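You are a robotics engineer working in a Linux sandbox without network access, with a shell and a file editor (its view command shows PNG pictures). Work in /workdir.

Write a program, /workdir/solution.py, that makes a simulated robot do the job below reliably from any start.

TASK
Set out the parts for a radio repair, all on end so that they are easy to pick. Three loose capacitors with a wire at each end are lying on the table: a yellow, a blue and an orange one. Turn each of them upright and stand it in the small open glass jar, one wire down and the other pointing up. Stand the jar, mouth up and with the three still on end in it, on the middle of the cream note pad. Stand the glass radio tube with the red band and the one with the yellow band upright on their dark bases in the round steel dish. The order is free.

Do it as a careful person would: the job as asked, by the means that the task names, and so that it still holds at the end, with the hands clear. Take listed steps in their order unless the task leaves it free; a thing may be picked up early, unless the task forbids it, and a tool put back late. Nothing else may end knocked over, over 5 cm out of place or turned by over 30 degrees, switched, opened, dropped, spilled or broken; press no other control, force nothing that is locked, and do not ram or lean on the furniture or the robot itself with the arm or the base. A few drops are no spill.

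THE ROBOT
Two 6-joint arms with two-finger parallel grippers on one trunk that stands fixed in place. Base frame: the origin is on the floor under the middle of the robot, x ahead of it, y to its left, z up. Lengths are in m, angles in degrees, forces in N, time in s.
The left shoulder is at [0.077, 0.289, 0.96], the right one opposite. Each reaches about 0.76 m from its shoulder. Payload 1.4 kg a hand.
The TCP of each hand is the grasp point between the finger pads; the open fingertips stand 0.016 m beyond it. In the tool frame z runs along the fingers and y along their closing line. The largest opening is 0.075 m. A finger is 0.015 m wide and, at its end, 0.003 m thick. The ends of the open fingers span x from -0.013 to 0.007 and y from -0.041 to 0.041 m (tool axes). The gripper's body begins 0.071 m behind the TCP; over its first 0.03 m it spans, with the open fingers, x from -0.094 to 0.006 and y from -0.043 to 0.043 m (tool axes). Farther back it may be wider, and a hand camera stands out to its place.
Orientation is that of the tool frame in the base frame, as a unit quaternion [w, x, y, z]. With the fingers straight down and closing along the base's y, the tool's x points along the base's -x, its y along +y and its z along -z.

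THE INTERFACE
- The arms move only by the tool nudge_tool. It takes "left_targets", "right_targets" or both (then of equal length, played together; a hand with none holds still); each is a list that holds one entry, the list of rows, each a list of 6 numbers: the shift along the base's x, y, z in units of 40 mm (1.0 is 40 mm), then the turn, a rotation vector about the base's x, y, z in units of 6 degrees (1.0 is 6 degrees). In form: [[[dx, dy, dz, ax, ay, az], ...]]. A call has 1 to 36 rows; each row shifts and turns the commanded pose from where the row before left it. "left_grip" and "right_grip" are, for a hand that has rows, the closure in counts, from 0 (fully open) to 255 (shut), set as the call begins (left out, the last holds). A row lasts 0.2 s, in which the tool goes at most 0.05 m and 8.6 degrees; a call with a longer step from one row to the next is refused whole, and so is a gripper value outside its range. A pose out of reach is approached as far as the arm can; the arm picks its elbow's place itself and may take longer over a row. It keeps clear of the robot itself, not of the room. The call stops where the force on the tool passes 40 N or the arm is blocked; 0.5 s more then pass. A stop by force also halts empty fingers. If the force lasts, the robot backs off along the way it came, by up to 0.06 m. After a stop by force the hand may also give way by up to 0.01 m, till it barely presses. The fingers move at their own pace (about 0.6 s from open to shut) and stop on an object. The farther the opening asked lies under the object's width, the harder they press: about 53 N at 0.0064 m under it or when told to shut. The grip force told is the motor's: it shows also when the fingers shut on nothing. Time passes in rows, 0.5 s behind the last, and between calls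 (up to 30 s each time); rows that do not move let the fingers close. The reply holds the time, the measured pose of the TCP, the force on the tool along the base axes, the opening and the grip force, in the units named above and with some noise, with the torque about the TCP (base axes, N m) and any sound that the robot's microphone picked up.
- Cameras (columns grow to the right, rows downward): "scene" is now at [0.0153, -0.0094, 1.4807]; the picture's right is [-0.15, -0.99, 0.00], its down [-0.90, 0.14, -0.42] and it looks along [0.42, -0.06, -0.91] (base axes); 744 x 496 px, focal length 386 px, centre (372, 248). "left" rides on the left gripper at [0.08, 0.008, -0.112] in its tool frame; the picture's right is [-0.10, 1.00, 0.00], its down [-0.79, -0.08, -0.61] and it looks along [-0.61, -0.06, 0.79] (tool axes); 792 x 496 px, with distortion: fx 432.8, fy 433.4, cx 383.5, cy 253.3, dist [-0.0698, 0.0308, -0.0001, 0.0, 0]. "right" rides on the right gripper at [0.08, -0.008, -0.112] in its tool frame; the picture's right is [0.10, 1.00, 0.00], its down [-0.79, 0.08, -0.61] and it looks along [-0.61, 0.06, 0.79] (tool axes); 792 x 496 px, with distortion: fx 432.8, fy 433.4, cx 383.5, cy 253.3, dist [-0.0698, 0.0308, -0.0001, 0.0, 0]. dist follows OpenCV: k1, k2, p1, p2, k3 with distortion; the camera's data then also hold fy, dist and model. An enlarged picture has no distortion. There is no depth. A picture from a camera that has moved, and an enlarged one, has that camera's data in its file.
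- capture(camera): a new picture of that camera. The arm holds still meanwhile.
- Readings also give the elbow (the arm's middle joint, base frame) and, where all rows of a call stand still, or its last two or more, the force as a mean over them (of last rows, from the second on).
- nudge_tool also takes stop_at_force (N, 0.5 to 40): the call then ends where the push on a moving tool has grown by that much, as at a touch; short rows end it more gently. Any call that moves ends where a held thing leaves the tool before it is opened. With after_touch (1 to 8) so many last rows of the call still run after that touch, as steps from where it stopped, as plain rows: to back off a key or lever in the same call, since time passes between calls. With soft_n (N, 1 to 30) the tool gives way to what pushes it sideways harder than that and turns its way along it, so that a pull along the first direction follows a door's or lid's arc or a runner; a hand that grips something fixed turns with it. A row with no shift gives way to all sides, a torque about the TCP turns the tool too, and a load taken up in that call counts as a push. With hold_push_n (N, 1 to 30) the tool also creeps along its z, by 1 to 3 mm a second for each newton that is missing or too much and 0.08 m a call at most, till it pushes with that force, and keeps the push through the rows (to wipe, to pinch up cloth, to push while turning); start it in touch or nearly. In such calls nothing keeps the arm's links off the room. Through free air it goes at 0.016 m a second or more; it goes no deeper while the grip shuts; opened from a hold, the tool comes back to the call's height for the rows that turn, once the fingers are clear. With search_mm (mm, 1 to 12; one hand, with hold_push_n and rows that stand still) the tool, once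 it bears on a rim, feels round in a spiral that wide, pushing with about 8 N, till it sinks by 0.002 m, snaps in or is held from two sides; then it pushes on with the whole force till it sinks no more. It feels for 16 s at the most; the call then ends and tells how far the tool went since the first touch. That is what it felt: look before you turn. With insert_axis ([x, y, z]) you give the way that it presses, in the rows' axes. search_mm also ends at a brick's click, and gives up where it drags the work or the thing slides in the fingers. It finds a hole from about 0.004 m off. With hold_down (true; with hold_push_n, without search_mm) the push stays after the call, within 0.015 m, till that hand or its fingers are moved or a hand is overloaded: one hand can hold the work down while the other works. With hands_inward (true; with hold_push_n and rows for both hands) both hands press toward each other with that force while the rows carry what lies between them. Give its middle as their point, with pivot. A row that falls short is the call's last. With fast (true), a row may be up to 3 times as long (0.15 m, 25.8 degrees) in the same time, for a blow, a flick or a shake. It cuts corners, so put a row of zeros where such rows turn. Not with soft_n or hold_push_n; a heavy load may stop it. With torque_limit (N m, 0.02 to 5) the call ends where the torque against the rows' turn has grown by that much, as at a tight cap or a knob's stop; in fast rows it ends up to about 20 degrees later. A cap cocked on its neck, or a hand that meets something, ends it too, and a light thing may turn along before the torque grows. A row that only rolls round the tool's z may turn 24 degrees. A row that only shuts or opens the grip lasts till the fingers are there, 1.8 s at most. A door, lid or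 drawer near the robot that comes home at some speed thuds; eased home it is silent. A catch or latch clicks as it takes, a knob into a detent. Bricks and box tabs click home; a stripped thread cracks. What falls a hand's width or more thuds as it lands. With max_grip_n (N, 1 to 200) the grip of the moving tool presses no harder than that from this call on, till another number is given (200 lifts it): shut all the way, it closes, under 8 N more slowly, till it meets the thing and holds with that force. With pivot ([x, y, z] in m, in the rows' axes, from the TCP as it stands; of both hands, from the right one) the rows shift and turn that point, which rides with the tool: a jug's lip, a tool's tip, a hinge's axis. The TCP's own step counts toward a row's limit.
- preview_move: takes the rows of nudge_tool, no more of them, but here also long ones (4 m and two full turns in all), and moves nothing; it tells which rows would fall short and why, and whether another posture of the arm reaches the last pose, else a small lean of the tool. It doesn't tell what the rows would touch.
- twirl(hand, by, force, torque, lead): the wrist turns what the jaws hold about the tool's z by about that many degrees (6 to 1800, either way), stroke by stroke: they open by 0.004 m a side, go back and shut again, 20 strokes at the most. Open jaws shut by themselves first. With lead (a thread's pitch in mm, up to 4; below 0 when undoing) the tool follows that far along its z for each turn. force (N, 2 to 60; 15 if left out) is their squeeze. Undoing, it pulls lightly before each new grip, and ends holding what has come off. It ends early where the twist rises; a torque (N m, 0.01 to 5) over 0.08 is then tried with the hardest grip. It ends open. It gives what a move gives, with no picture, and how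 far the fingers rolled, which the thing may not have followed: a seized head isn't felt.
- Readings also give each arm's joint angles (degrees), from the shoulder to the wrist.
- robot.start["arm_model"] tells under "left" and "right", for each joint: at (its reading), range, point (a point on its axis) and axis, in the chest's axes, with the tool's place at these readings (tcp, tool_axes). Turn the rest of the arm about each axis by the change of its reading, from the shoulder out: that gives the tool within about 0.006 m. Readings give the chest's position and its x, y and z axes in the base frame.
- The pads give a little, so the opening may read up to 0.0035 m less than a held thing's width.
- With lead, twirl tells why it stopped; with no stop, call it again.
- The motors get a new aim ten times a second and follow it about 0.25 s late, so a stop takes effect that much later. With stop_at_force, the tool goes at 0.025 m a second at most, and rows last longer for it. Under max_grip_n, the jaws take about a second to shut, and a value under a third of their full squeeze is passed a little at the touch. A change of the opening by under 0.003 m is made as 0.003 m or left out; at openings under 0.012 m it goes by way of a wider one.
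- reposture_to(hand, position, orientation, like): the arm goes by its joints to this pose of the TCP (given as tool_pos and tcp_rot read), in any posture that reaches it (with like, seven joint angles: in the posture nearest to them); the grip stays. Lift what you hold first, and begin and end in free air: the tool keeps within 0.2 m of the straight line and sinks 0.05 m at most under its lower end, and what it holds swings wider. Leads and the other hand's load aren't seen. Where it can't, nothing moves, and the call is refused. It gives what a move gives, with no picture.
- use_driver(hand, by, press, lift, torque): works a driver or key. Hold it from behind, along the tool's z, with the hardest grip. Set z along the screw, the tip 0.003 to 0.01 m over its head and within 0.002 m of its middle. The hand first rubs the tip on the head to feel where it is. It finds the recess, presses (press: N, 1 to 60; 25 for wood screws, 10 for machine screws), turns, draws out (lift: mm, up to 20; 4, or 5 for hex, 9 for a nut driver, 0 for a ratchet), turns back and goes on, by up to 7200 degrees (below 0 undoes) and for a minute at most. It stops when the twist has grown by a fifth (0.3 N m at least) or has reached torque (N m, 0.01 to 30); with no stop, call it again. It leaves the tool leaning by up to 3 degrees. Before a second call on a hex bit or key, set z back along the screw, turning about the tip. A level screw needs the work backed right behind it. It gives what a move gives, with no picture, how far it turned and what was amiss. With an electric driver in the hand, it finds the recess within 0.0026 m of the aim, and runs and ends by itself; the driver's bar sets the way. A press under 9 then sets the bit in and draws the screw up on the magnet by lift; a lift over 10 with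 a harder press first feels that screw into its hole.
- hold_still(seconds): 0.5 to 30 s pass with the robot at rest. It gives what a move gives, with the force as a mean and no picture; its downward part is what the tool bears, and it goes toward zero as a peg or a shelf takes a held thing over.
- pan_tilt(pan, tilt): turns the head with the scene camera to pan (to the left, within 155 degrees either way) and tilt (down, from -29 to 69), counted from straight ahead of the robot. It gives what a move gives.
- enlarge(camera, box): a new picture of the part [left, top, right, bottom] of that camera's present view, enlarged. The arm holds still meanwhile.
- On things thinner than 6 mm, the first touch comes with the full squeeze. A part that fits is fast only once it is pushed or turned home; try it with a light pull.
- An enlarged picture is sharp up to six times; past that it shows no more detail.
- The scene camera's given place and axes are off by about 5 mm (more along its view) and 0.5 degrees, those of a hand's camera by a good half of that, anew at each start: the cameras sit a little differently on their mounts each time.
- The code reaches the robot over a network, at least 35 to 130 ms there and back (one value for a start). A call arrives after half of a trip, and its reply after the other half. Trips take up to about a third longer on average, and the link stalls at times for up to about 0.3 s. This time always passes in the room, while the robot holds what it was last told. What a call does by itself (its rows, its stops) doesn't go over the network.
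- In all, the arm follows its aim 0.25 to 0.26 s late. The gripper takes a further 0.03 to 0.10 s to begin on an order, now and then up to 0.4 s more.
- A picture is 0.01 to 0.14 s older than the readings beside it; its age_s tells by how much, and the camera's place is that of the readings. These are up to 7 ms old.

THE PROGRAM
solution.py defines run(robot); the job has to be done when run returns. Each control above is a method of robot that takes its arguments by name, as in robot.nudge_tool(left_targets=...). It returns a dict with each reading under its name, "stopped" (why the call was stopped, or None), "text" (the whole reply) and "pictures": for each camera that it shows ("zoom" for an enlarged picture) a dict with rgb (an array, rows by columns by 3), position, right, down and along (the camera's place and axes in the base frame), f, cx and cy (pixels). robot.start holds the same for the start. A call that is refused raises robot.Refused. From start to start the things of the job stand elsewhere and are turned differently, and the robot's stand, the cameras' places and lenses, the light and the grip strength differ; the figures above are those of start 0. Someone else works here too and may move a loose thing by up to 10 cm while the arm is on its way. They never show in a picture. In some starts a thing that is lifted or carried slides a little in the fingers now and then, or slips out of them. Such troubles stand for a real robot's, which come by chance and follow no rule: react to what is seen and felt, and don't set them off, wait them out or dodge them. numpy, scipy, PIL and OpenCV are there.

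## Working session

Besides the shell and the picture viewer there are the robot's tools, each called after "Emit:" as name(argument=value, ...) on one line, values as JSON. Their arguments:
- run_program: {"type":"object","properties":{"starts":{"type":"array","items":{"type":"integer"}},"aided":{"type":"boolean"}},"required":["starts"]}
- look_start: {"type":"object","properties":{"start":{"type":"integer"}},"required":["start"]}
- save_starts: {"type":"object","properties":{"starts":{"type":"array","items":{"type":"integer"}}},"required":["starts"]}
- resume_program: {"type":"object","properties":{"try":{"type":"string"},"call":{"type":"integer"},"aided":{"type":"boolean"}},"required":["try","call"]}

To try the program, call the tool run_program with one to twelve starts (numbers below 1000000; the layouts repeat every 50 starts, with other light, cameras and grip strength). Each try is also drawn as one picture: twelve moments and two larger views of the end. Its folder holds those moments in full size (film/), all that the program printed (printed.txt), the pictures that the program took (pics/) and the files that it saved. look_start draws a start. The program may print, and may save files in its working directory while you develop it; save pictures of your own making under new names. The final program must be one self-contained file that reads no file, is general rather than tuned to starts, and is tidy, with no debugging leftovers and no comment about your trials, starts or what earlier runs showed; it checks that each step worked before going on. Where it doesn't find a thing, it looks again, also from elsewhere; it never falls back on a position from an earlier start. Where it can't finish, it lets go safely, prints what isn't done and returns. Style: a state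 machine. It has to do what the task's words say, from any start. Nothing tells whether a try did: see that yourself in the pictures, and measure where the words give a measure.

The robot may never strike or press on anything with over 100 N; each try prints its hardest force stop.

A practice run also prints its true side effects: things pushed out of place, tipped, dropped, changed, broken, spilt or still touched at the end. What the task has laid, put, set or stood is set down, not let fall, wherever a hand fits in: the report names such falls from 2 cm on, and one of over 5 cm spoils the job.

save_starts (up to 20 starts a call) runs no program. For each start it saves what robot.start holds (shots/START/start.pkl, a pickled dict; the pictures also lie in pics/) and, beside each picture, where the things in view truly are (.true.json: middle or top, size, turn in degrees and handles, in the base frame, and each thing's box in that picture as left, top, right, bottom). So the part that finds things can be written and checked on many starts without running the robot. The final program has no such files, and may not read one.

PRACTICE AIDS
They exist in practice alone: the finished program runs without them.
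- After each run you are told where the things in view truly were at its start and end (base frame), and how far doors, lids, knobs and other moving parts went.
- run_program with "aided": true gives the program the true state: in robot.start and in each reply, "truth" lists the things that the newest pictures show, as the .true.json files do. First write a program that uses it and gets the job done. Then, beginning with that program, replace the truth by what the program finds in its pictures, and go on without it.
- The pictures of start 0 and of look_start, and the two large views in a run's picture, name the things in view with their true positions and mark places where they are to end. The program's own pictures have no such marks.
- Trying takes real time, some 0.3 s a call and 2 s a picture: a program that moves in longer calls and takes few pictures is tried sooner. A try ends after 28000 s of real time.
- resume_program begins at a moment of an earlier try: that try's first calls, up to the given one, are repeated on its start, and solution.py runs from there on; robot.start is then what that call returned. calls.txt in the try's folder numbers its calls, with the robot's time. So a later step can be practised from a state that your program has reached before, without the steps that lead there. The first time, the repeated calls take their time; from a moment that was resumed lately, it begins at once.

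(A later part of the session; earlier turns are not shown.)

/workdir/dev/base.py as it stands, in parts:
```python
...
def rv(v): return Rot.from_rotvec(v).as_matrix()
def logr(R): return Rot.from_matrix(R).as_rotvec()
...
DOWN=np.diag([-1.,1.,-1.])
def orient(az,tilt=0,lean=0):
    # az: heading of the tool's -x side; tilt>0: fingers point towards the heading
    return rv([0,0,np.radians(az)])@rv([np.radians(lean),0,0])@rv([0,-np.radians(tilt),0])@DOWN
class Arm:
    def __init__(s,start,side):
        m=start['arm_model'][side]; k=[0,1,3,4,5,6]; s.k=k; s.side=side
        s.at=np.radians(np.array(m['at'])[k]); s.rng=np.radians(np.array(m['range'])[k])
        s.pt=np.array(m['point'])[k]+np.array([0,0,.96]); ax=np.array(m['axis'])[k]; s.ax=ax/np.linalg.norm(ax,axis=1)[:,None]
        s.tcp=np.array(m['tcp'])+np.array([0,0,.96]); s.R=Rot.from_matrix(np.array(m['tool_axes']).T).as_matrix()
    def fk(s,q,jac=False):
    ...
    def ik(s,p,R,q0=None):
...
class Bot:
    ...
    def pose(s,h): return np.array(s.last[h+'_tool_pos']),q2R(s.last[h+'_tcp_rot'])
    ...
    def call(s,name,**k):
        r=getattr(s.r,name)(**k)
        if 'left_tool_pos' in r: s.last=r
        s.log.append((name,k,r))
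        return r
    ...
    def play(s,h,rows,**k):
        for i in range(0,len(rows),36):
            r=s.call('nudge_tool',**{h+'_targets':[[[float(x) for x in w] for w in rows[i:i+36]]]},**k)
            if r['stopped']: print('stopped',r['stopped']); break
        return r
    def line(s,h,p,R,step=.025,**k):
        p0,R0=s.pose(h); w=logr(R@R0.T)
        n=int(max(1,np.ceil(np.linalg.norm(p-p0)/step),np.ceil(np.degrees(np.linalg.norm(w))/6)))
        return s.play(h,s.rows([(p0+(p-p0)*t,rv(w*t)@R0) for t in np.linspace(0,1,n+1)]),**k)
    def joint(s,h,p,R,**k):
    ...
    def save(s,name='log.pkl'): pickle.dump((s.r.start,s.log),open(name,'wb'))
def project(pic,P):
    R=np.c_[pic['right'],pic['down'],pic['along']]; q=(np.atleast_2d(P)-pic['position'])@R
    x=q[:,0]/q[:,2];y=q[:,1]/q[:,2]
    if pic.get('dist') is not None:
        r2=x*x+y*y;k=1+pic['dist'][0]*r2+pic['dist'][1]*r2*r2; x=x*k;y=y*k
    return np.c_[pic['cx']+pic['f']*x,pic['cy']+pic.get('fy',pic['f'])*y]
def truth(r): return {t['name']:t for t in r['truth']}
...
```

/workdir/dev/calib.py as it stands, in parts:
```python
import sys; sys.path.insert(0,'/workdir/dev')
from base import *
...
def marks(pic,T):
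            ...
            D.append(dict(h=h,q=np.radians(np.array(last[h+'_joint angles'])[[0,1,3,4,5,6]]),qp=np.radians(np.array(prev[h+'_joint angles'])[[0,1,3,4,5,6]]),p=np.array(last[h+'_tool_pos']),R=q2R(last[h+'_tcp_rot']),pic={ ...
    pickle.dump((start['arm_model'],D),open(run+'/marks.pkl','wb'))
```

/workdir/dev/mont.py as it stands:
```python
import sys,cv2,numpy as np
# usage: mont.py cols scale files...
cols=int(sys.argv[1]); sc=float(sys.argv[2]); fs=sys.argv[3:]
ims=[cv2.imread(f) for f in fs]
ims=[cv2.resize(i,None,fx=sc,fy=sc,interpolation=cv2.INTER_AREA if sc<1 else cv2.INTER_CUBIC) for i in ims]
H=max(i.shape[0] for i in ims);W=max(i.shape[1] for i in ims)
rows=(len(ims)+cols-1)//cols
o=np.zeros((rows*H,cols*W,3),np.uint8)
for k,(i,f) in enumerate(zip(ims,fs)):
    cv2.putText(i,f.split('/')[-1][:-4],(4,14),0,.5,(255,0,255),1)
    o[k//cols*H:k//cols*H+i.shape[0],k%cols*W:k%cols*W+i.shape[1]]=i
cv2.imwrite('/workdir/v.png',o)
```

```bash
cd /workdir; cat > dev/fit1.py <<'E'
import sys; sys.path.insert(0,'/workdir/dev')
from base import *
from scipy.optimize import least_squares
np.set_printoptions(suppress=True,linewidth=200,precision=2)
for run in ['runs/005_start3','runs/005_start5']:
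  am,D=pickle.load(open(run+'/marks.pkl','rb'))
  for h in('left','right'):
    a=Arm({'arm_model':am},h); d=[x for x in D if x['h']==h]
    e=np.array([np.r_[(a.fk(x['q'])[0]-x['p'])*1e3,np.degrees(logr(a.fk(x['q'])[1]@x['R'].T))] for x in d]); print(run,h,'fk err',np.abs(e).max(0))
    names=sorted({n for x in d for n in x['m']})
    for x in d:
        x['fk']=a.fk(x['q'],True); x['W']=Rot.from_matrix(np.c_[x['pic']['right'],x['pic']['down'],x['pic']['along']]).as_matrix()
        J=x['fk'][2]; x['tau']=(J[:3].T@np.array([0,0,-1.]))
    def resid(z,mode):
        out=[]
        for x in d:
            dq=z[:6].copy()
            if 'g' in mode: dq+=z[12:18]*x['tau']/.3
            if 'b' in mode: dq+=z[18:24]*np.sign(x['q']-x['qp'])
            if 's' in mode: dq+=z[24:30]*(x['q']-a.at)
            p,R=a.fk(x['q']+dq); p0,R0,_=x['fk']; dR=R@R0.T
            pos=p+dR@(x['pic']['position']-p0)+R@z[6:9]; W=R@rv(z[9:12])@R0.T@x['W']
            if 'o' in mode: pos=pos+z[30:33]; 
            pic=dict(x['pic'],position=pos,right=W[:,0],down=W[:,1],along=W[:,2])
            P=np.array([x['X'][n]+z[33+3*names.index(n):36+3*names.index(n)] for n in x['m']])
            out.append((project(pic,P)-np.array(list(x['m'].values()))).ravel())
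        return np.concatenate(out+[z[:6]/.1,z[6:9]/.01,z[9:12]/.03,z[12:30]/.05,z[30:33]/.01,z[33:]/.001])
    for mode in ['','o','g','b','s','gb','gbso']:
        r=least_squares(resid,np.zeros(33+3*len(names)),args=(mode,),loss='soft_l1',x_scale=.01); z=r.x; n=sum(2*len(x['m']) for x in d)
        print('  %4s cost %.0f med %.2f'%(mode,r.cost,np.median(np.abs(r.fun[:n]))),'dq',np.degrees(z[:6]),'cam',z[6:9]*1e3,np.degrees(z[9:12]),*[(k,np.degrees(z[i:i+6])) for k,i in(('g',12),('b',18),('s',24)) if k in mode],z[30:33]*1e3 if 'o' in mode else '')
E
python3 dev/fit1.py
```

```text
runs/005_start3 left fk err [0.34 0.35 0.53 0.1  0.14 0.1 ]
       cost 255 med 0.77 dq [-1.05  0.    0.54  2.83 -0.79  1.82] cam [-3.86  0.29  6.51] [-0.3  -0.13  0.84] 
     o cost 117 med 0.53 dq [-0.3   0.12  0.97  2.93 -0.76  2.  ] cam [-3.37 -0.88  1.48] [-0.23  0.02  0.45] [18.17  2.59  0.21]
     g cost 201 med 0.68 dq [-1.34  2.44 -1.73  2.96 -0.75  1.29] cam [-3.52  1.16  8.04] [ 0.03 -0.39  0.38] ('g', array([ 0.  , -1.56,  1.49, -1.42, -0.61,  6.08])) 
     b cost 199 med 0.62 dq [-1.22  0.43 -0.3   3.11 -0.85  1.58] cam [-4.01 -0.2   7.09] [-0.33 -0.08  0.58] ('b', array([-0.1 ,  0.01,  0.11,  0.  ,  0.02, -0.11])) 
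     s cost 166 med 0.68 dq [-1.37  2.39 -2.72  3.87 -0.73  1.31] cam [-2.66  0.63  5.68] [-0.09 -0.23  0.37] ('s', array([-0.81, -0.9 ,  0.42,  0.02,  0.24, -0.25])) 
    gb cost 164 med 0.59 dq [-1.28  2.5  -2.07  3.15 -0.75  1.2 ] cam [-2.84  0.84  7.52] [-0.   -0.35  0.19] ('g', array([ 0.  , -1.38,  1.39, -1.19, -0.51,  4.27])) ('b', array([-0.13,  0.04,  0.08,  0.02, -0.  , -0.09])) 
  gbso cost 72 med 0.37 dq [-0.23 -0.71  1.66  3.09 -0.82  1.9 ] cam [-2.86 -0.33  3.31] [-0.14  0.18  0.3 ] ('g', array([ 0.  ,  0.72, -0.97,  1.67,  2.09,  1.8 ])) ('b', array([-0.14, -0.02,  0.03,  0.03, -0.1 , -0.07])) ('s', array([0.47, 0.09, 0.24, 0.19, 0.95, 0.16])) [18.68  2.39  2.27]
runs/005_start3 right fk err [0.55 0.38 0.42 0.1  0.15 0.09]
       cost 174 med 0.58 dq [-0.26  0.65 -0.25 -0.42 -0.95  0.6 ] cam [ 1.12  3.63 -1.88] [0.28 0.06 0.39] 
     o cost 158 med 0.54 dq [-0.06  0.75 -0.11 -0.82 -0.97  0.86] cam [ 1.47  3.27 -0.48] [0.32 0.01 0.18] [-2.48 -4.33  2.66]
     g cost 165 med 0.54 dq [-0.42  0.45  0.66 -0.57 -1.04  0.47] cam [ 1.69  3.59 -1.27] [0.19 0.01 0.39] ('g', array([-0.  , -0.01, -0.69,  0.68,  0.47,  1.03])) 
     b cost 128 med 0.50 dq [-0.31  0.65 -0.3  -0.34 -0.97  0.73] cam [ 1.91  3.61 -3.52] [0.3  0.07 0.19] ('b', array([-0.12, -0.01,  0.01,  0.01, -0.07, -0.03])) 
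     s cost 158 med 0.52 dq [-0.33 -0.13  0.35 -0.61 -0.96  0.5 ] cam [1.63 2.7  1.81] [ 0.15 -0.11  0.32] ('s', array([ 0.03, -0.35, -0.64, -0.64, -0.39, -0.1 ])) 
    gb cost 121 med 0.45 dq [-0.43  0.33  0.6  -0.4  -1.05  0.72] cam [ 2.3   3.56 -2.67] [0.24 0.07 0.14] ('g', array([ 0.  ,  0.1 , -0.81,  0.91,  0.56, -0.57])) ('b', array([-0.12, -0.03,  0.01, -0.  , -0.04, -0.05])) 
  gbso cost 109 med 0.38 dq [-0.21 -0.36  1.65 -1.14 -1.    0.94] cam [2.67 3.12 0.32] [ 0.24  0.1  -0.04] ('g', array([ 0.  ,  0.85, -1.54,  1.52,  1.56, -0.96])) ('b', array([-0.11, -0.03,  0.  ,  0.  , -0.05, -0.04])) ('s', array([ 0.07, -0.97, -0.31, -0.17,  0.4 , -0.  ])) [-1.14 -3.34  5.68]
runs/005_start5 left fk err [0.67 0.51 0.69 0.16 0.17 0.13]
       cost 149 med 0.59 dq [ 0.34  0.    0.64 -2.02  1.16  1.49] cam [-1.64 -1.53 -4.81] [0.08 0.19 0.1 ] 
     o cost 117 med 0.54 dq [ 0.32 -0.01  0.69 -2.37  1.11  1.5 ] cam [-1.33 -1.52 -1.81] [0.02 0.07 0.35] [-5.41  1.58  2.65]
     g cost 116 med 0.55 dq [ 0.44 -1.62  1.54 -1.91  1.19  1.21] cam [-2.57 -1.87 -2.63] [0.03 0.35 0.06] ('g', array([-0.  ,  0.93, -0.63,  1.02,  0.73,  1.28])) 
     b cost 131 med 0.47 dq [ 0.4  -0.03  0.85 -2.15  1.19  1.33] cam [-2.14 -1.4  -5.65] [ 0.12  0.23 -0.  ] ('b', array([-0.07,  0.08,  0.01,  0.01, -0.03, -0.03])) 
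     s cost 110 med 0.50 dq [ 0.4  -0.8   1.32 -2.06  1.14  1.46] cam [-3.14 -1.85 -1.85] [0.01 0.28 0.23] ('s', array([-0.  ,  0.19, -0.55, -0.78, -0.48, -0.03])) 
    gb cost 111 med 0.48 dq [ 0.47 -1.39  1.2  -1.88  1.22  1.17] cam [-2.69 -1.63 -3.02] [0.06 0.39 0.08] ('g', array([-0.  ,  0.81, -0.32,  0.91,  0.85, -0.25])) ('b', array([-0.05,  0.04,  0.  , -0.01, -0.01, -0.03])) 
  gbso cost 91 med 0.43 dq [ 0.1  -1.65  1.67 -2.29  1.19  1.23] cam [-1.98 -1.48  0.35] [0.04 0.27 0.28] ('g', array([-0.  ,  1.28, -0.88,  1.49,  0.99,  0.47])) ('b', array([-0.07,  0.03,  0.01,  0.  , -0.03, -0.04])) ('s', array([ 0.09, -0.75, -0.2 , -0.15, -0.03,  0.01])) [-4.42 -1.27  4.47]
runs/005_start5 right fk err [0.46 0.38 0.35 0.08 0.15 0.12]
       cost 232 med 0.95 dq [ 0.7   0.76 -0.74 -0.79  1.13 -0.05] cam [ 2.63 -0.44 -4.42] [ 0.02 -0.33 -0.24] 
     o cost 223 med 0.92 dq [ 0.51  1.21 -0.53 -1.17  1.27 -0.11] cam [ 3.27 -1.04 -4.14] [-0.03 -0.37 -0.24] [-1.73  1.03  6.47]
     g cost 188 med 0.76 dq [ 0.56 -1.94  1.36 -0.94  1.23 -0.09] cam [ 2.09 -1.45 -2.21] [-0.03 -0.32 -0.01] ('g', array([ 0.  ,  1.26, -1.18,  1.58, -0.15,  3.81])) 
     b cost 122 med 0.41 dq [ 0.62  0.69 -0.19 -1.42  0.98 -0.53] cam [ 1.89 -0.49 -4.91] [ 0.02 -0.37 -0.09] ('b', array([-0.16,  0.02, -0.02, -0.01, -0.01, -0.05])) 
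     s cost 184 med 0.69 dq [ 0.33  0.04 -0.43 -0.73  1.02 -0.1 ] cam [ 1.8  -0.19 -2.26] [ 0.13 -0.24 -0.18] ('s', array([-0.65,  0.5 , -0.21, -0.59, -0.09, -0.01])) 
    gb cost 107 med 0.35 dq [ 0.61 -0.92  0.36 -1.21  1.06 -0.3 ] cam [ 1.51 -1.08 -3.27] [ 0.02 -0.33 -0.08] ('g', array([-0.  ,  0.79, -0.21,  0.27,  0.1 ,  1.13])) ('b', array([-0.15, -0.01, -0.03, -0.05, -0.03, -0.04])) 
  gbso cost 102 med 0.32 dq [ 0.24  1.   -0.76 -1.35  1.03 -0.41] cam [ 2.63 -1.55 -0.88] [-0.05 -0.38 -0.12] ('g', array([ 0.  , -0.48,  0.8 ,  0.1 ,  0.57,  1.84])) ('b', array([-0.15, -0.02, -0.02, -0.  , -0.03, -0.06])) ('s', array([-0.01,  0.75, -0.02, -0.27, -0.02,  0.07])) [-3.16  1.45  5.89]
```

```bash
cd /workdir; cat > dev/fric.py <<'E'
import sys; sys.path.insert(0,'/workdir/dev')
from base import *
np.set_printoptions(suppress=True,linewidth=200,precision=2)
for run in sys.argv[1:]:
  start,log=pickle.load(open(run+'/log.pkl','rb'))
  for h in('left','right'):
    a=Arm(start,h); p=np.array(start[h+'_tool_pos']); R=DOWN.copy(); qp=a.at; rows=[]
    for name,k,r in log:
        if name=='nudge_tool' and h+'_targets' in k:
            for w in k[h+'_targets'][0]:
                p=p+np.array(w[:3])*.04; R=rv(np.radians(np.array(w[3:])*6))@R
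            q=np.radians(np.array(r[h+'_joint angles'])[[0,1,3,4,5,6]]); qc=a.ik(p,R,q)
            if qc is not None: rows.append(np.degrees(np.r_[q-qp,qc-q,q]))
            qp=q
    rows=np.array(rows); print(run,h)
    if run==sys.argv[1] and h=='left':
        for w in rows[:22]: print(w[:6].round(0),w[6:12])
    for j in range(6):
        m=np.abs(rows[:,j])>3; A=np.c_[np.sign(rows[m,j]),np.ones(m.sum())]; c=np.linalg.lstsq(A,rows[m,6+j],rcond=None)[0]
        print(' joint',j,'fric,bias',c,'res',np.std(rows[m,6+j]-A@c).round(2))
E
python3 dev/fric.py runs/005_start3 runs/005_start5
```

```text
runs/005_start3 left
[-79.  -8.   3.   5.   1. -39.] [ 0.64 -0.28 -0.11  0.64  0.57  0.84]
[ 75.  -2.  25. -42.  -4.  53.] [ 0.24 -0.22  0.21  0.17  0.26  0.55]
[ 31.   3. -10.  18.  35.  22.] [ 0.18  1.48 -1.31  1.1   0.55  1.36]
[-61.  17. -29.  23. -74. -59.] [ 0.06  0.55 -0.52  0.53  0.07 -0.05]
[28.  6. -9. -3. 32. 32.] [ 0.19  1.59 -1.74  1.09  0.7   0.59]
[-19. -27.  33. -18.  -9. -26.] [-0.01 -0.44 -0.13  0.56  0.33  0.06]
[ 45.  16. -28.  17.  46.  42.] [ 0.17  1.49 -2.2   2.02  0.63  1.13]
[-20.  -5.  21. -15. -28.  -7.] [ 0.01 -0.12 -0.51  1.05  0.04  0.26]
[-28.  -3.   7.  -2. -24. -42.] [ 0.14 -0.41 -0.21  0.47 -0.01  0.16]
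[-11. -15.  28. -18.  -7. -14.] [ 0.19 -0.72  0.29 -0.03  0.3   0.58]
[ 66.  14. -38.  25.  67.  75.] [-0.25  1.43 -1.69  1.41  0.22  0.68]
[ -63.  -13.   29.  -33.  -52. -168.] [-0.18 -1.03  0.87 -1.19 -0.53  0.19]
[ 12.   5.  -6.   9. -17. 135.] [ 0.45  0.44 -0.71  1.16  0.    0.29]
[ -9.  22. -36.  36.  -1. -20.] [ 0.08  1.13 -1.3   1.09  0.14 -0.01]
[ 17. -26.  21. -19.  32.  -4.] [ 0.57 -0.36  0.07  0.12  1.09  0.11]
[29. -2. 14. -9. 19. 43.] [ 0.51 -0.36  0.01  0.52  0.78  1.02]
[-42.   6. -19.  19. -36. -44.] [ 0.24  1.04 -1.23  0.88  0.17 -0.03]
[  -9.    4.   11.  -35.   -0. -113.] [-0.46  0.09  1.3  -1.66 -0.34  0.17]
[  1.  14. -16.  12.   0.   1.] [-0.12  0.28  0.16 -0.49 -0.07  0.67]
[ -3.  -0.  10.   6. -18.  89.] [-0.04 -0.79  0.12  0.26  0.28  0.8 ]
[  3.  -0. -18.  24.  -2.  24.] [ 0.37  1.01 -1.58  1.33  0.25  0.19]
[ 47. -15.   7.   1.  59.  36.] [ 0.26  0.16 -0.57  0.82  0.7   0.7 ]
 joint 0 fric,bias [0.13 0.16] res 0.23
 joint 1 fric,bias [0.57 0.14] res 0.5
 joint 2 fric,bias [ 0.6  -0.44] res 0.68
 joint 3 fric,bias [0.25 0.49] res 0.89
 joint 4 fric,bias [0.31 0.43] res 0.29
 joint 5 fric,bias [0.21 0.43] res 0.4
runs/005_start3 right
 joint 0 fric,bias [0.15 0.11] res 0.14
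 joint 1 fric,bias [0.67 0.  ] res 0.4
 joint 2 fric,bias [0.52 0.1 ] res 0.56
 joint 3 fric,bias [ 0.42 -0.31] res 0.51
 joint 4 fric,bias [0.37 0.23] res 0.25
 joint 5 fric,bias [0.28 0.22] res 0.16
runs/005_start5 left
 joint 0 fric,bias [0.07 0.01] res 0.22
 joint 1 fric,bias [0.74 0.11] res 0.42
 joint 2 fric,bias [ 0.62 -0.32] res 0.78
 joint 3 fric,bias [0.16 0.24] res 0.44
 joint 4 fric,bias [0.33 0.17] res 0.14
 joint 5 fric,bias [0.31 0.03] res 0.25
runs/005_start5 right
 joint 0 fric,bias [0.25 0.15] res 0.21
 joint 1 fric,bias [ 0.69 -0.27] res 0.3
 joint 2 fric,bias [0.49 0.44] res 0.47
 joint 3 fric,bias [ 0.21 -0.68] res 0.35
 joint 4 fric,bias [0.53 0.07] res 0.22
 joint 5 fric,bias [0.39 0.52] res 0.27
```

```bash
cd /workdir; cat dev/base.py > solution.py; cat >> solution.py <<'E'
def run(robot):
    np.set_printoptions(suppress=True,linewidth=200,precision=2)
    b=Bot(robot); h='left'; a=b.arm[h]
    b.joint('right',np.array([.24,-.5,1.]),orient(-40))
    R=orient(-20,40); p=np.array([.50,.20,.90]); b.joint(h,p,R)
    q0=b.q(h); qc=q0.copy()
    def step(d,n=1,extra=0):
        nonlocal qc
        ps=[a.fk(qc+np.radians(d)*t) for t in np.linspace(0,1,n+1)]; qc=qc+np.radians(d)
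        r=b.play(h,b.rows(ps)+[[0]*6]*extra)
        print(r['t'],np.degrees(qc-q0)[0],np.degrees(b.q(h)-q0),(b.pose(h)[0]-p)*1e3,r[h+'_contact_force'])
    one=np.array([1,1,1,1,1,1.])
    step(one*2,3)
    for i in range(3): step(one*0)
    r=b.call('hold_still',seconds=5); print(np.degrees(b.q(h)-q0))
    for i in range(5): step(one*.15)
    for i in range(14): step(-one*.15)
    step(one*2,1); step(one*0); step(-one*2,1); step(one*0); step(one*2,8); step(one*0); step(-one*2,8); step(one*0)
    print('dither')
    for sg in (1,-1):
        step(one*3*sg,4)
        ps=[a.fk(qc+np.radians(one*k)) for k in [0,-1.1,-1.1,.9,.9,-.75,-.75,.6,.6,-.45,-.45,.3,.3,0]]
        b.play(h,b.rows(ps)); step(one*0)
    print('touch')
    p=np.array([.50,.20,.79]); b.line(h,p,R); b.line(h,p,R)
    for i in range(14):
        r=b.play(h,[[0,0,-.002/.04,0,0,0]]); print(b.pose(h)[0]*1e3,r[h+'_contact_force'])
    b.call('capture',camera=h)
    for i in range(14):
        r=b.play(h,[[0,0,.002/.04,0,0,0]]); print(b.pose(h)[0]*1e3,r[h+'_contact_force'])
    b.line(h,p+[0,0,.1],R)
E
```

```text
(no output)
```

Emit:
run_program(starts=[4])

```text
start 4: the program ran to its end; ended at 73 s after 72 calls; force stops 0; side effects: none; picture: runs/006_start4/film.png
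truly, at the start (base frame, m): electrolytic capacitor middle [0.383, 0.038, 0.766], turned -160.0 degrees; nut jar top [0.574, 0.095, 0.764], turned 74.0 degrees; dipped film capacitor middle [0.353, -0.096, 0.767], turned 86.0 degrees; polyester capacitor middle [0.449, 0.156, 0.765], turned 177.0 degrees; small glass jar middle [0.574, 0.095, 0.786], turned 74.0 degrees; stock list pad middle [0.492, 0.326, 0.762], turned -107.0 degrees; six-volt radio tube middle [0.578, -0.123, 0.802], turned 7.0 degrees; dish top [0.402, -0.352, 0.774], turned -179.0 degrees; four-volt radio tube middle [0.514, -0.221, 0.807], turned -50.0 degrees; steel parts dish middle [0.402, -0.352, 0.781], turned -179.0 degrees; old paper capacitor middle [0.635, -0.235, 0.768], turned -80.0 degrees; large carbon resistor middle [0.635, 0.0, 0.764], turned -82.0 degrees; jar lid middle [0.62, 0.3, 0.766], turned -90.0 degrees; film resistor middle [0.685, -0.035, 0.764], turned -102.0 degrees; tester test key middle [0.741, -0.234, 0.8], slid to -0.0 (shut 0.0, open 0.002); sponge middle [0.55, -0.54, 0.776]
truly, at the end (base frame, m): electrolytic capacitor middle [0.383, 0.038, 0.766], turned -160.0 degrees; nut jar top [0.574, 0.095, 0.764], turned 74.0 degrees; dipped film capacitor middle [0.353, -0.096, 0.767], turned 86.0 degrees; polyester capacitor middle [0.449, 0.156, 0.765], turned 177.0 degrees; small glass jar middle [0.574, 0.095, 0.786], turned 74.0 degrees; stock list pad middle [0.492, 0.326, 0.762], turned -107.0 degrees; six-volt radio tube middle [0.578, -0.123, 0.802], turned 7.0 degrees; dish top [0.402, -0.352, 0.774], turned -179.0 degrees; four-volt radio tube middle [0.514, -0.221, 0.807], turned -50.0 degrees; jar lid middle [0.62, 0.3, 0.766], turned -90.0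 degrees; large carbon resistor middle [0.635, 0.0, 0.764], turned -82.0 degrees; dial cord middle [0.751, 0.214, 0.761]; steel parts dish middle [0.402, -0.352, 0.781], turned -179.0 degrees; yellowed fuse packet middle [0.807, 0.072, 0.767], turned 147.0 degrees; disc capacitor bag middle [0.784, 0.405, 0.775], turned -94.0 degrees; dial cable card middle [0.836, 0.268, 0.769], turned -97.0 degrees
truly, parts that move: tester test key slides from 0 (shut) to 2 (open) mm: -0 at the start, -0 to -0 on the way, -0 at the end
[-1.1, -0.8, -1.6]
25.8 1.0999999999999983 [1.4 2.2 1.3 1.4 0.9 1.3] [-15.1  -5.3 -23.7] [-2.4, 1.3, -1.9]
26.7 0.9499999999999982 [1.1 2.  1.3 1.2 0.7 1.2] [-13.6  -3.9 -21.2] [4.6, -1.8, -2.1]
27.5 0.7999999999999979 [1.2 1.9 1.3 1.2 0.8 1.2] [-13.4  -4.  -20.7] [0.8, -0.5, -1.4]
28.2 0.6499999999999977 [1.  1.7 1.1 0.8 0.6 0.9] [-10.7  -3.4 -17.4] [-3.0, 1.2, -2.5]
29.0 2.6499999999999972 [2.3 2.1 3.2 1.7 2.1 2.3] [-28.2  -6.2 -33.9] [-5.4, 1.6, 1.8]
29.8 2.6499999999999972 [2.4 2.2 3.2 1.9 2.1 2.3] [-29.4  -6.5 -35.6] [-1.3, 0.7, 0.9]
30.6 0.6499999999999977 [0.7 1.5 2.1 0.7 0.5 0.8] [-14.7  -0.9 -21.5] [-0.1, -0.8, -3.4]
31.3 0.6499999999999977 [0.7 1.5 2.1 0.7 0.6 0.8] [-14.6  -0.9 -21.6] [0.5, -0.7, -2.0]
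33.5 2.6499999999999972 [2.4 2.3 2.7 2.3 2.1 2.3] [-27.9  -7.1 -33.7] [1.1, 1.7, 1.8]
34.2 2.6499999999999972 [2.4 2.3 2.7 2.4 2.  2.3] [-28.   -7.1 -33.8] [-0.4, 0.2, 0.7]
36.4 0.6499999999999977 [0.8 1.7 1.3 1.  0.7 0.9] [-11.6  -1.7 -19. ] [-1.2, 0.4, -1.7]
37.2 0.6499999999999977 [0.8 1.7 1.3 0.9 0.7 0.9] [-11.5  -1.6 -18.8] [0.4, -0.2, -2.1]
dither
38.5 3.6499999999999986 [3.3 3.4 3.8 3.1 3.1 3.3] [-40.8  -8.3 -49. ] [-6.8, 1.5, 0.7]
42.5 3.6499999999999986 [3.4 4.1 3.8 3.5 3.3 3.6] [-43.9  -7.9 -54.1] [-0.4, 0.1, 0.4]
43.9 0.6499999999999977 [0.6 1.6 1.2 1.4 0.4 0.7] [-12.7  -0.9 -18.6] [0.6, -1.4, -1.8]
47.8 0.6499999999999977 [0.5 0.8 1.2 0.8 0.4 0.7] [ -9.4  -1.  -11.2] [-1.9, -0.7, -1.6]
touch
[499.  200.1 789. ] [-0.8, 0.3, 4.4]
[499.1 200.4 788.8] [-1.8, -0.6, 5.8]
[499.  200.5 788.6] [-2.5, 0.1, 7.2]
[499.  200.5 788.3] [-2.2, 0.9, 9.2]
[499.  200.5 788.1] [-4.0, 1.0, 10.9]
[498.8 199.2 787.9] [-2.4, -0.6, 11.3]
[498.9 199.9 787.7] [-5.9, 0.3, 12.8]
[498.9 199.9 787.6] [-4.9, 1.3, 14.0]
[499.  200.2 787.3] [-6.5, 1.2, 14.9]
[498.8 200.6 787.1] [-8.5, 0.5, 15.8]
[498.8 200.2 786.9] [-9.2, 1.7, 18.0]
[498.8 199.6 786.3] [-11.1, 2.6, 20.9]
[498.8 200.5 786.4] [-11.1, 1.0, 21.3]
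[498.8 200.1 786.1] [-11.6, 2.3, 22.9]
[498.8 200.5 786.3] [-11.1, 0.8, 22.0]
[498.9 200.3 786.5] [-11.8, 1.3, 19.9]
[499.  199.3 786.9] [-10.5, 2.0, 17.2]
[499.  200.6 787.2] [-7.0, 0.0, 16.0]
[498.9 200.1 787.3] [-9.1, -0.3, 17.0]
[498.9 199.9 787.6] [-7.4, 0.2, 14.1]
[499.  199.9 787.9] [-6.5, 0.7, 12.2]
[498.9 199.8 788.1] [-7.0, 1.6, 12.7]
[499.1 199.9 788.3] [-4.7, 0.3, 10.8]
[499.2 200.2 788.4] [-4.1, 0.0, 9.0]
[499.2 200.3 788.7] [-4.4, 0.3, 6.8]
[499.2 200.  789.1] [-2.5, 0.4, 6.1]
[499.2 199.8 789.5] [-1.5, -0.6, 3.5]
[499.2 199.4 789.5] [-2.7, 0.6, 2.7]
```

```bash
cd /workdir; head -28 runs/006_start4/printed.txt | cut -c1-110
```

```text
5.7 1.9999999999999996 [1.6 1.6 2.  1.9 1.3 1.5] [-20.5  -4.8 -23.9] [-1.9, 1.3, 1.5]
6.5 1.9999999999999996 [1.6 1.6 2.  1.9 1.3 1.5] [-20.5  -4.8 -23.9] [-2.6, 0.3, 0.9]
7.3 1.9999999999999996 [1.6 1.6 2.  1.9 1.3 1.5] [-20.5  -4.8 -23.9] [-1.3, 1.6, 0.5]
8.0 1.9999999999999996 [1.6 1.6 2.  1.9 1.3 1.5] [-20.5  -4.8 -24. ] [-2.2, 0.7, 0.3]
[1.6 1.6 2.  1.9 1.3 1.5]
14.4 2.15 [1.9 1.8 2.1 2.4 1.7 2. ] [-23.1  -5.3 -26.8] [-2.0, 0.6, 0.8]
15.1 2.3000000000000003 [2.  1.8 2.5 2.1 1.8 2. ] [-24.6  -5.7 -28.8] [-0.5, 1.8, 1.6]
15.9 2.45 [2.2 1.9 2.8 2.1 2.  2. ] [-26.9  -6.4 -31.1] [-3.1, 1.3, 1.0]
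16.7 2.6000000000000005 [2.4 2.3 2.8 2.5 2.3 2.4] [-29.3  -6.6 -34.7] [-0.8, 1.7, -0.1]
17.4 2.750000000000001 [2.5 2.3 2.9 2.5 2.2 2.4] [-29.8  -6.9 -35.4] [0.2, 0.1, 2.3]
18.2 2.6000000000000005 [2.4 2.3 3.  2.3 2.2 2.4] [-29.5  -6.5 -35.4] [-0.3, 0.3, 1.0]
18.9 2.45 [2.5 2.3 3.  2.2 2.3 2.4] [-29.2  -6.7 -34.9] [3.8, -0.3, 0.0]
19.7 2.3000000000000003 [2.2 2.3 2.9 2.2 2.2 2.1] [-28.7  -5.4 -34.9] [-0.5, -0.6, 0.7]
20.5 2.15 [2.2 2.3 2.8 2.  2.1 2.2] [-27.3  -5.6 -33.8] [-0.7, 0.7, -0.6]
21.2 1.9999999999999996 [2.1 2.2 2.6 2.  2.  2.2] [-25.5  -5.6 -32.3] [0.5, 0.1, -0.8]
22.0 1.8499999999999994 [2.1 2.2 2.3 2.  1.6 1.8] [-24.2  -6.7 -31. ] [1.2, 0.3, -2.0]
22.8 1.6999999999999993 [1.8 2.2 2.1 1.8 1.4 1.8] [-22.   -5.9 -29.3] [0.1, -0.8, 0.5]
23.5 1.549999999999999 [1.8 2.3 2.  1.8 1.5 1.8] [-21.5  -5.8 -29. ] [-1.2, -0.4, -0.9]
24.3 1.3999999999999988 [1.7 2.2 1.9 1.4 1.3 1.8] [-18.8  -5.7 -27. ] [0.9, -1.6, -1.5]
25.1 1.2499999999999987 [1.6 2.2 1.5 1.6 1.3 1.8] [-17.3  -5.7 -25.3] [-1.1, -0.8, -1.6]
25.8 1.0999999999999983 [1.4 2.2 1.3 1.4 0.9 1.3] [-15.1  -5.3 -23.7] [-2.4, 1.3, -1.9]
26.7 0.9499999999999982 [1.1 2.  1.3 1.2 0.7 1.2] [-13.6  -3.9 -21.2] [4.6, -1.8, -2.1]
27.5 0.7999999999999979 [1.2 1.9 1.3 1.2 0.8 1.2] [-13.4  -4.  -20.7] [0.8, -0.5, -1.4]
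28.2 0.6499999999999977 [1.  1.7 1.1 0.8 0.6 0.9] [-10.7  -3.4 -17.4] [-3.0, 1.2, -2.5]
29.0 2.6499999999999972 [2.3 2.1 3.2 1.7 2.1 2.3] [-28.2  -6.2 -33.9] [-5.4, 1.6, 1.8]
29.8 2.6499999999999972 [2.4 2.2 3.2 1.9 2.1 2.3] [-29.4  -6.5 -35.6] [-1.3, 0.7, 0.9]
30.6 0.6499999999999977 [0.7 1.5 2.1 0.7 0.5 0.8] [-14.7  -0.9 -21.5] [-0.1, -0.8, -3.4]
31.3 0.6499999999999977 [0.7 1.5 2.1 0.7 0.6 0.8] [-14.6  -0.9 -21.6] [0.5, -0.7, -2.0]
```

```bash
cd /workdir; cat dev/base.py > solution.py; cat >> solution.py <<'E'
def run(robot):
    b=Bot(robot)
    park={h:(np.array([.24,.5*sg,1.0]),orient(40*sg)) for h,sg in(('left',1),('right',-1))}
    for h in park: b.joint(h,*park[h])
    b.call('pan_tilt',pan=0,tilt=58)
    r=b.call('capture',camera='scene'); T=truth(r); pic=r['pictures']['scene']
    for n in ['electrolytic capacitor','polyester capacitor','dipped film capacitor']:
        u=project(pic,T[n]['centre'])[0]
        r=b.call('enlarge',camera='scene',box=[int(u[0]-36),int(u[1]-24),int(u[0]+36),int(u[1]+24)]); print(r['text'])
    r=b.call('enlarge',camera='scene',box=[300,100,400,300]); print(r['text'],r['pictures']['zoom']['rgb'].shape)
    for h,n,az in [('right','four-volt radio tube',0),('right','six-volt radio tube',25),('left','small glass jar',-35)]:
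        R=orient(az,48); c=np.array(T[n]['centre']); p=c-.10*np.array([np.cos(np.radians(az)),np.sin(np.radians(az)),0]); p[2]=.83
        b.joint(h,p+[0,0,.1],R); b.line(h,p,R)
        pic=b.call('capture',camera=h)['pictures'][h]; u=project(pic,c)[0]
        r=b.call('enlarge',camera=h,box=[int(u[0]-200),max(0,int(u[1]-135)),int(u[0]+200),int(u[1]+135)]);print(r['text'],{k:v for k,v in r['pictures']['zoom'].items() if k!='rgb'},{k:v for k,v in pic.items() if k!='rgb'})
        b.line(h,p+[0,0,.12],R); b.joint(h,*park[h])
    b.save()
E
```

```text
(no output)
```

Emit:
run_program(starts=[3], aided=true)

```text
start 3: the program ran to its end; ended at 41 s after 26 calls; force stops 0; side effects: none; picture: runs/007_start3/film.png
truly, at the start (base frame, m): electrolytic capacitor middle [0.483, 0.014, 0.766], turned 20.0 degrees; nut jar top [0.61, 0.034, 0.764], turned 157.0 degrees; dipped film capacitor middle [0.451, -0.178, 0.767], turned -111.0 degrees; polyester capacitor middle [0.617, 0.131, 0.765], turned 152.0 degrees; small glass jar middle [0.61, 0.034, 0.786], turned 157.0 degrees; stock list pad middle [0.467, 0.311, 0.762], turned -42.0 degrees; six-volt radio tube middle [0.598, -0.126, 0.802], turned 108.0 degrees; four-volt radio tube middle [0.635, -0.249, 0.807], turned 162.0 degrees; steel parts dish middle [0.542, -0.394, 0.781], turned 13.0 degrees; old paper capacitor middle [0.685, -0.285, 0.768], turned -80.0 degrees; jar lid middle [0.67, 0.25, 0.766], turned -90.0 degrees; large carbon resistor middle [0.685, -0.05, 0.764], turned -82.0 degrees
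truly, at the end (base frame, m): electrolytic capacitor middle [0.483, 0.014, 0.766], turned 20.0 degrees; nut jar top [0.61, 0.034, 0.764], turned 157.0 degrees; dipped film capacitor middle [0.451, -0.178, 0.767], turned -111.0 degrees; polyester capacitor middle [0.617, 0.131, 0.765], turned 152.0 degrees; small glass jar middle [0.61, 0.034, 0.786], turned 157.0 degrees; stock list pad middle [0.467, 0.311, 0.762], turned -42.0 degrees; six-volt radio tube middle [0.598, -0.126, 0.802], turned 108.0 degrees; dish top [0.542, -0.394, 0.774], turned 13.0 degrees; four-volt radio tube middle [0.635, -0.249, 0.807], turned 162.0 degrees; steel parts dish middle [0.542, -0.394, 0.781], turned 13.0 degrees; sponge middle [0.6, -0.59, 0.776]
truly, parts that move: tester test key slides from 0 (shut) to 2 (open) mm: -0 at the start, -0 to -0 on the way, -0 at the end; tester range dial turns from 0 (shut) to 120 (open) degrees: 0 at the start, 0 to 0 on the way, 0 at the end
10.33 times; it has an f, cx and cy of its own
10.33 times; it has an f, cx and cy of its own
10.33 times; it has an f, cx and cy of its own
2.48 times; it has an f, cx and cy of its own (496, 744, 3)
1.81 times; it has an f, cx and cy of its own {'position': array([ 0.3987, -0.2554,  0.8458]), 'right': array([-0.0632,  0.9954, -0.0714]), 'down': array([0.073 , 0.0759, 0.9944]), 'along': array([ 0.9953,  0.0576, -0.0774]), 'f': 782.5, 'cx': 415.7, 'cy': 320.3, 'age_s': 0.031} {'position': array([ 0.3987, -0.2554,  0.8457]), 'right': array([-0.0631,  0.9954, -0.0714]), 'down': array([0.0729, 0.0759, 0.9944]), 'along': array([ 0.9953,  0.0576, -0.0774]), 'f': 432.8, 'cx': 383.5, 'cy': 253.3, 'fy': 433.4, 'dist': array([-0.0698,  0.0308, -0.0001,  0.    ,  0.    ]), 'model': 'radial', 'age_s': 0.041}
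1.81 times; it has an f, cx and cy of its own {'position': array([ 0.3873, -0.2298,  0.8432]), 'right': array([-0.4786,  0.8747, -0.0768]), 'down': array([0.0303, 0.1039, 0.9941]), 'along': array([ 0.8775,  0.4735, -0.0763]), 'f': 781.7, 'cx': 421.4, 'cy': 331.4, 'age_s': 0.039} {'position': array([ 0.3873, -0.2298,  0.8432]), 'right': array([-0.4786,  0.8747, -0.0768]), 'down': array([0.0303, 0.1039, 0.9941]), 'along': array([ 0.8775,  0.4735, -0.0762]), 'f': 432.8, 'cx': 383.5, 'cy': 253.3, 'fy': 433.4, 'dist': array([-0.0698,  0.0308, -0.0001,  0.    ,  0.    ]), 'model': 'radial', 'age_s': 0.016}
1.80 times; it has an f, cx and cy of its own {'position': array([0.4211, 0.1738, 0.8476]), 'right': array([0.6241, 0.7777, 0.0758]), 'down': array([ 0.0017, -0.0983,  0.9952]), 'along': array([ 0.7814, -0.6209, -0.0627]), 'f': 779.3, 'cx': 381.8, 'cy': 409.1, 'age_s': 0.035} {'position': array([0.4211, 0.1738, 0.8475]), 'right': array([0.624 , 0.7778, 0.0758]), 'down': array([ 0.0017, -0.0983,  0.9952]), 'along': array([ 0.7814, -0.6209, -0.0627]), 'f': 432.8, 'cx': 383.5, 'cy': 253.3, 'fy': 433.4, 'dist': array([-0.0698,  0.0308, -0.0001,  0.    ,  0.    ]), 'model': 'radial', 'age_s': 0.035}
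```

```bash
cd /workdir/runs/007_start3/pics; Z=($(ls *zoom.png)); python3 /workdir/dev/mont.py 2 1 ${Z[0]} ${Z[1]} ${Z[4]} ${Z[5]} ${Z[6]} ${Z[2]}
```

```text
(no output)
```

View /workdir/v.png

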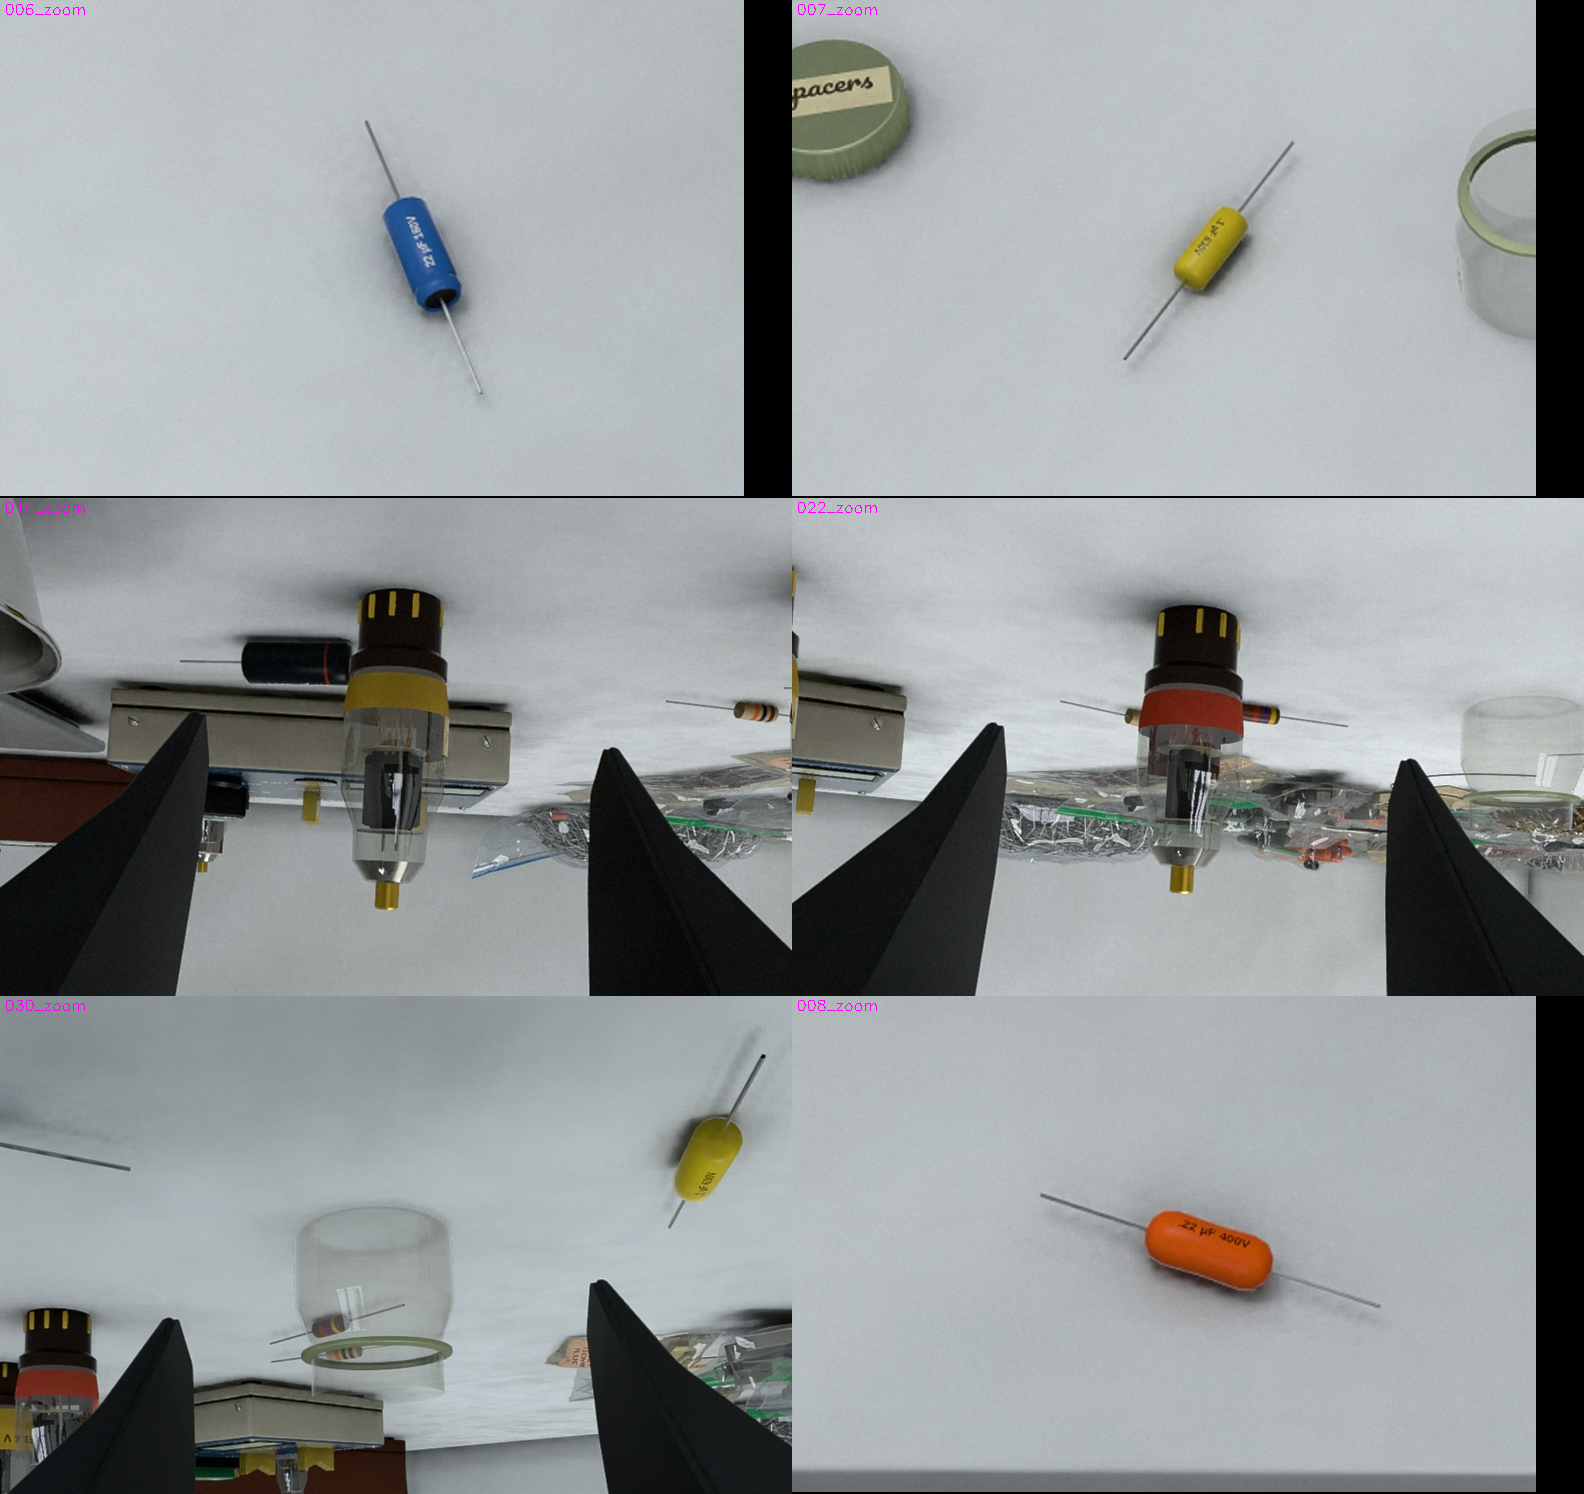

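```bash
cd /workdir; cat > dev/col.py <<'E'
import sys,json; sys.path.insert(0,'/workdir/dev')
from base import *
np.set_printoptions(suppress=True,linewidth=200,precision=3)
def white(rgb):
    f=rgb[::3,::3].reshape(-1,3).astype(float); g=f.mean(1); m=(g>np.percentile(g,70))&(f.max(1)<254)
    return np.median(f[m],axis=0),np.median(f[m]/g[m,None],axis=0),(f.max(1)>=254).mean()
for run in ['005_start3']:
    start,log=pickle.load(open(f'runs/{run}/log.pkl','rb'))
    for cam in('left','right','scene','zoom'):
        W=[white(r['pictures'][cam]['rgb']) for n,k,r in log if cam in r.get('pictures',{})]
        print(run,cam,np.min([w[1] for w in W],0),np.max([w[1] for w in W],0),np.min([w[0].mean() for w in W]),np.max([w[0].mean() for w in W]))
S={}
allw=[]
for s in range(30):
    st=pickle.load(open(f'shots/{s}/start.pkl','rb'))
    for c in ['scene','left','right']:
        rgb=st['pictures'][c]['rgb']; w,ch,sat=white(rgb); allw.append(np.r_[ch,w.mean(),sat])
        im=np.clip(rgb/(ch*w.mean())*200,0,255).astype(np.uint8); hsv=cv2.cvtColor(im,cv2.COLOR_RGB2HSV_FULL).astype(float); hsv[...,0]*=360/256
        for t in json.load(open(f'shots/{s}/pics/000_{c}.true.json'))['things']:
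            if 'box' not in t or c=='scene': continue
            b=np.maximum(t['box'],0); p=hsv[b[1]:b[3],b[0]:b[2]].reshape(-1,3)
            n=t['name']
            if len(p)<300: continue
            if 'capac' in n: m=(p[:,1]>100)&(p[:,2]>60)
            elif 'six' in n: m=(p[:,1]>100)&(p[:,2]>60)&((p[:,0]<20)|(p[:,0]>340))
            elif 'four' in n: m=(p[:,1]>100)&(p[:,2]>60)&(p[:,0]>25)&(p[:,0]<80)
            elif 'glass' in n or 'lid' in n: m=(p[:,1]>40)&(p[:,2]>50)&(p[:,0]>55)&(p[:,0]<130)
            elif 'pad' in n: m=(p[:,1]>15)&(p[:,2]>140)
            elif 'sponge' in n: m=(p[:,1]>100)&(p[:,2]>60)&(p[:,0]>25)&(p[:,0]<80)
            else: continue
            if m.sum()>40:
                q=p[m]; q[q[:,0]>320,0]-=360; S.setdefault(n,[]).append(np.median(q,axis=0))
allw=np.array(allw); print('white',allw.min(0),allw.max(0))
for n,v in S.items(): v=np.array(v); print(n,len(v),np.percentile(v,[3,50,97],axis=0).T.round(0).tolist())
E
python3 dev/col.py
```

```text
005_start3 left [0.959 1.009 1.03 ] [0.96  1.01  1.032] 198.0 231.33333333333334
005_start3 right [0.974 1.006 1.017] [0.976 1.007 1.02 ] 195.66666666666666 229.33333333333334
005_start3 scene [0.974 1.008 1.017] [0.975 1.008 1.018] 192.33333333333334 198.66666666666666
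005_start3 zoom [0.973 1.007 1.02 ] [0.973 1.007 1.02 ] 219.0 219.66666666666666
white [  0.953   0.994   0.946 161.      0.   ] [  1.057   1.018   1.037 253.      0.305]
electrolytic capacitor 55 [[214.0, 215.0, 216.0], [158.0, 174.0, 186.0], [108.0, 122.0, 136.0]]
dipped film capacitor 47 [[17.0, 20.0, 20.0], [203.0, 225.0, 236.0], [148.0, 174.0, 192.0]]
polyester capacitor 44 [[49.0, 51.0, 51.0], [171.0, 182.0, 194.0], [139.0, 156.0, 169.0]]
stock list pad 47 [[41.0, 44.0, 52.0], [24.0, 31.0, 32.0], [197.0, 207.0, 224.0]]
four-volt radio tube 40 [[42.0, 44.0, 44.0], [153.0, 160.0, 170.0], [102.0, 118.0, 129.0]]
six-volt radio tube 40 [[7.0, 8.0, 10.0], [154.0, 171.0, 183.0], [100.0, 114.0, 128.0]]
jar lid 33 [[72.0, 73.0, 75.0], [55.0, 58.0, 63.0], [103.0, 120.0, 133.0]]
small glass jar 40 [[70.0, 72.0, 75.0], [42.0, 46.0, 50.0], [116.0, 146.0, 174.0]]
sponge 6 [[49.0, 49.0, 49.0], [167.0, 172.0, 180.0], [128.0, 137.0, 141.0]]
```

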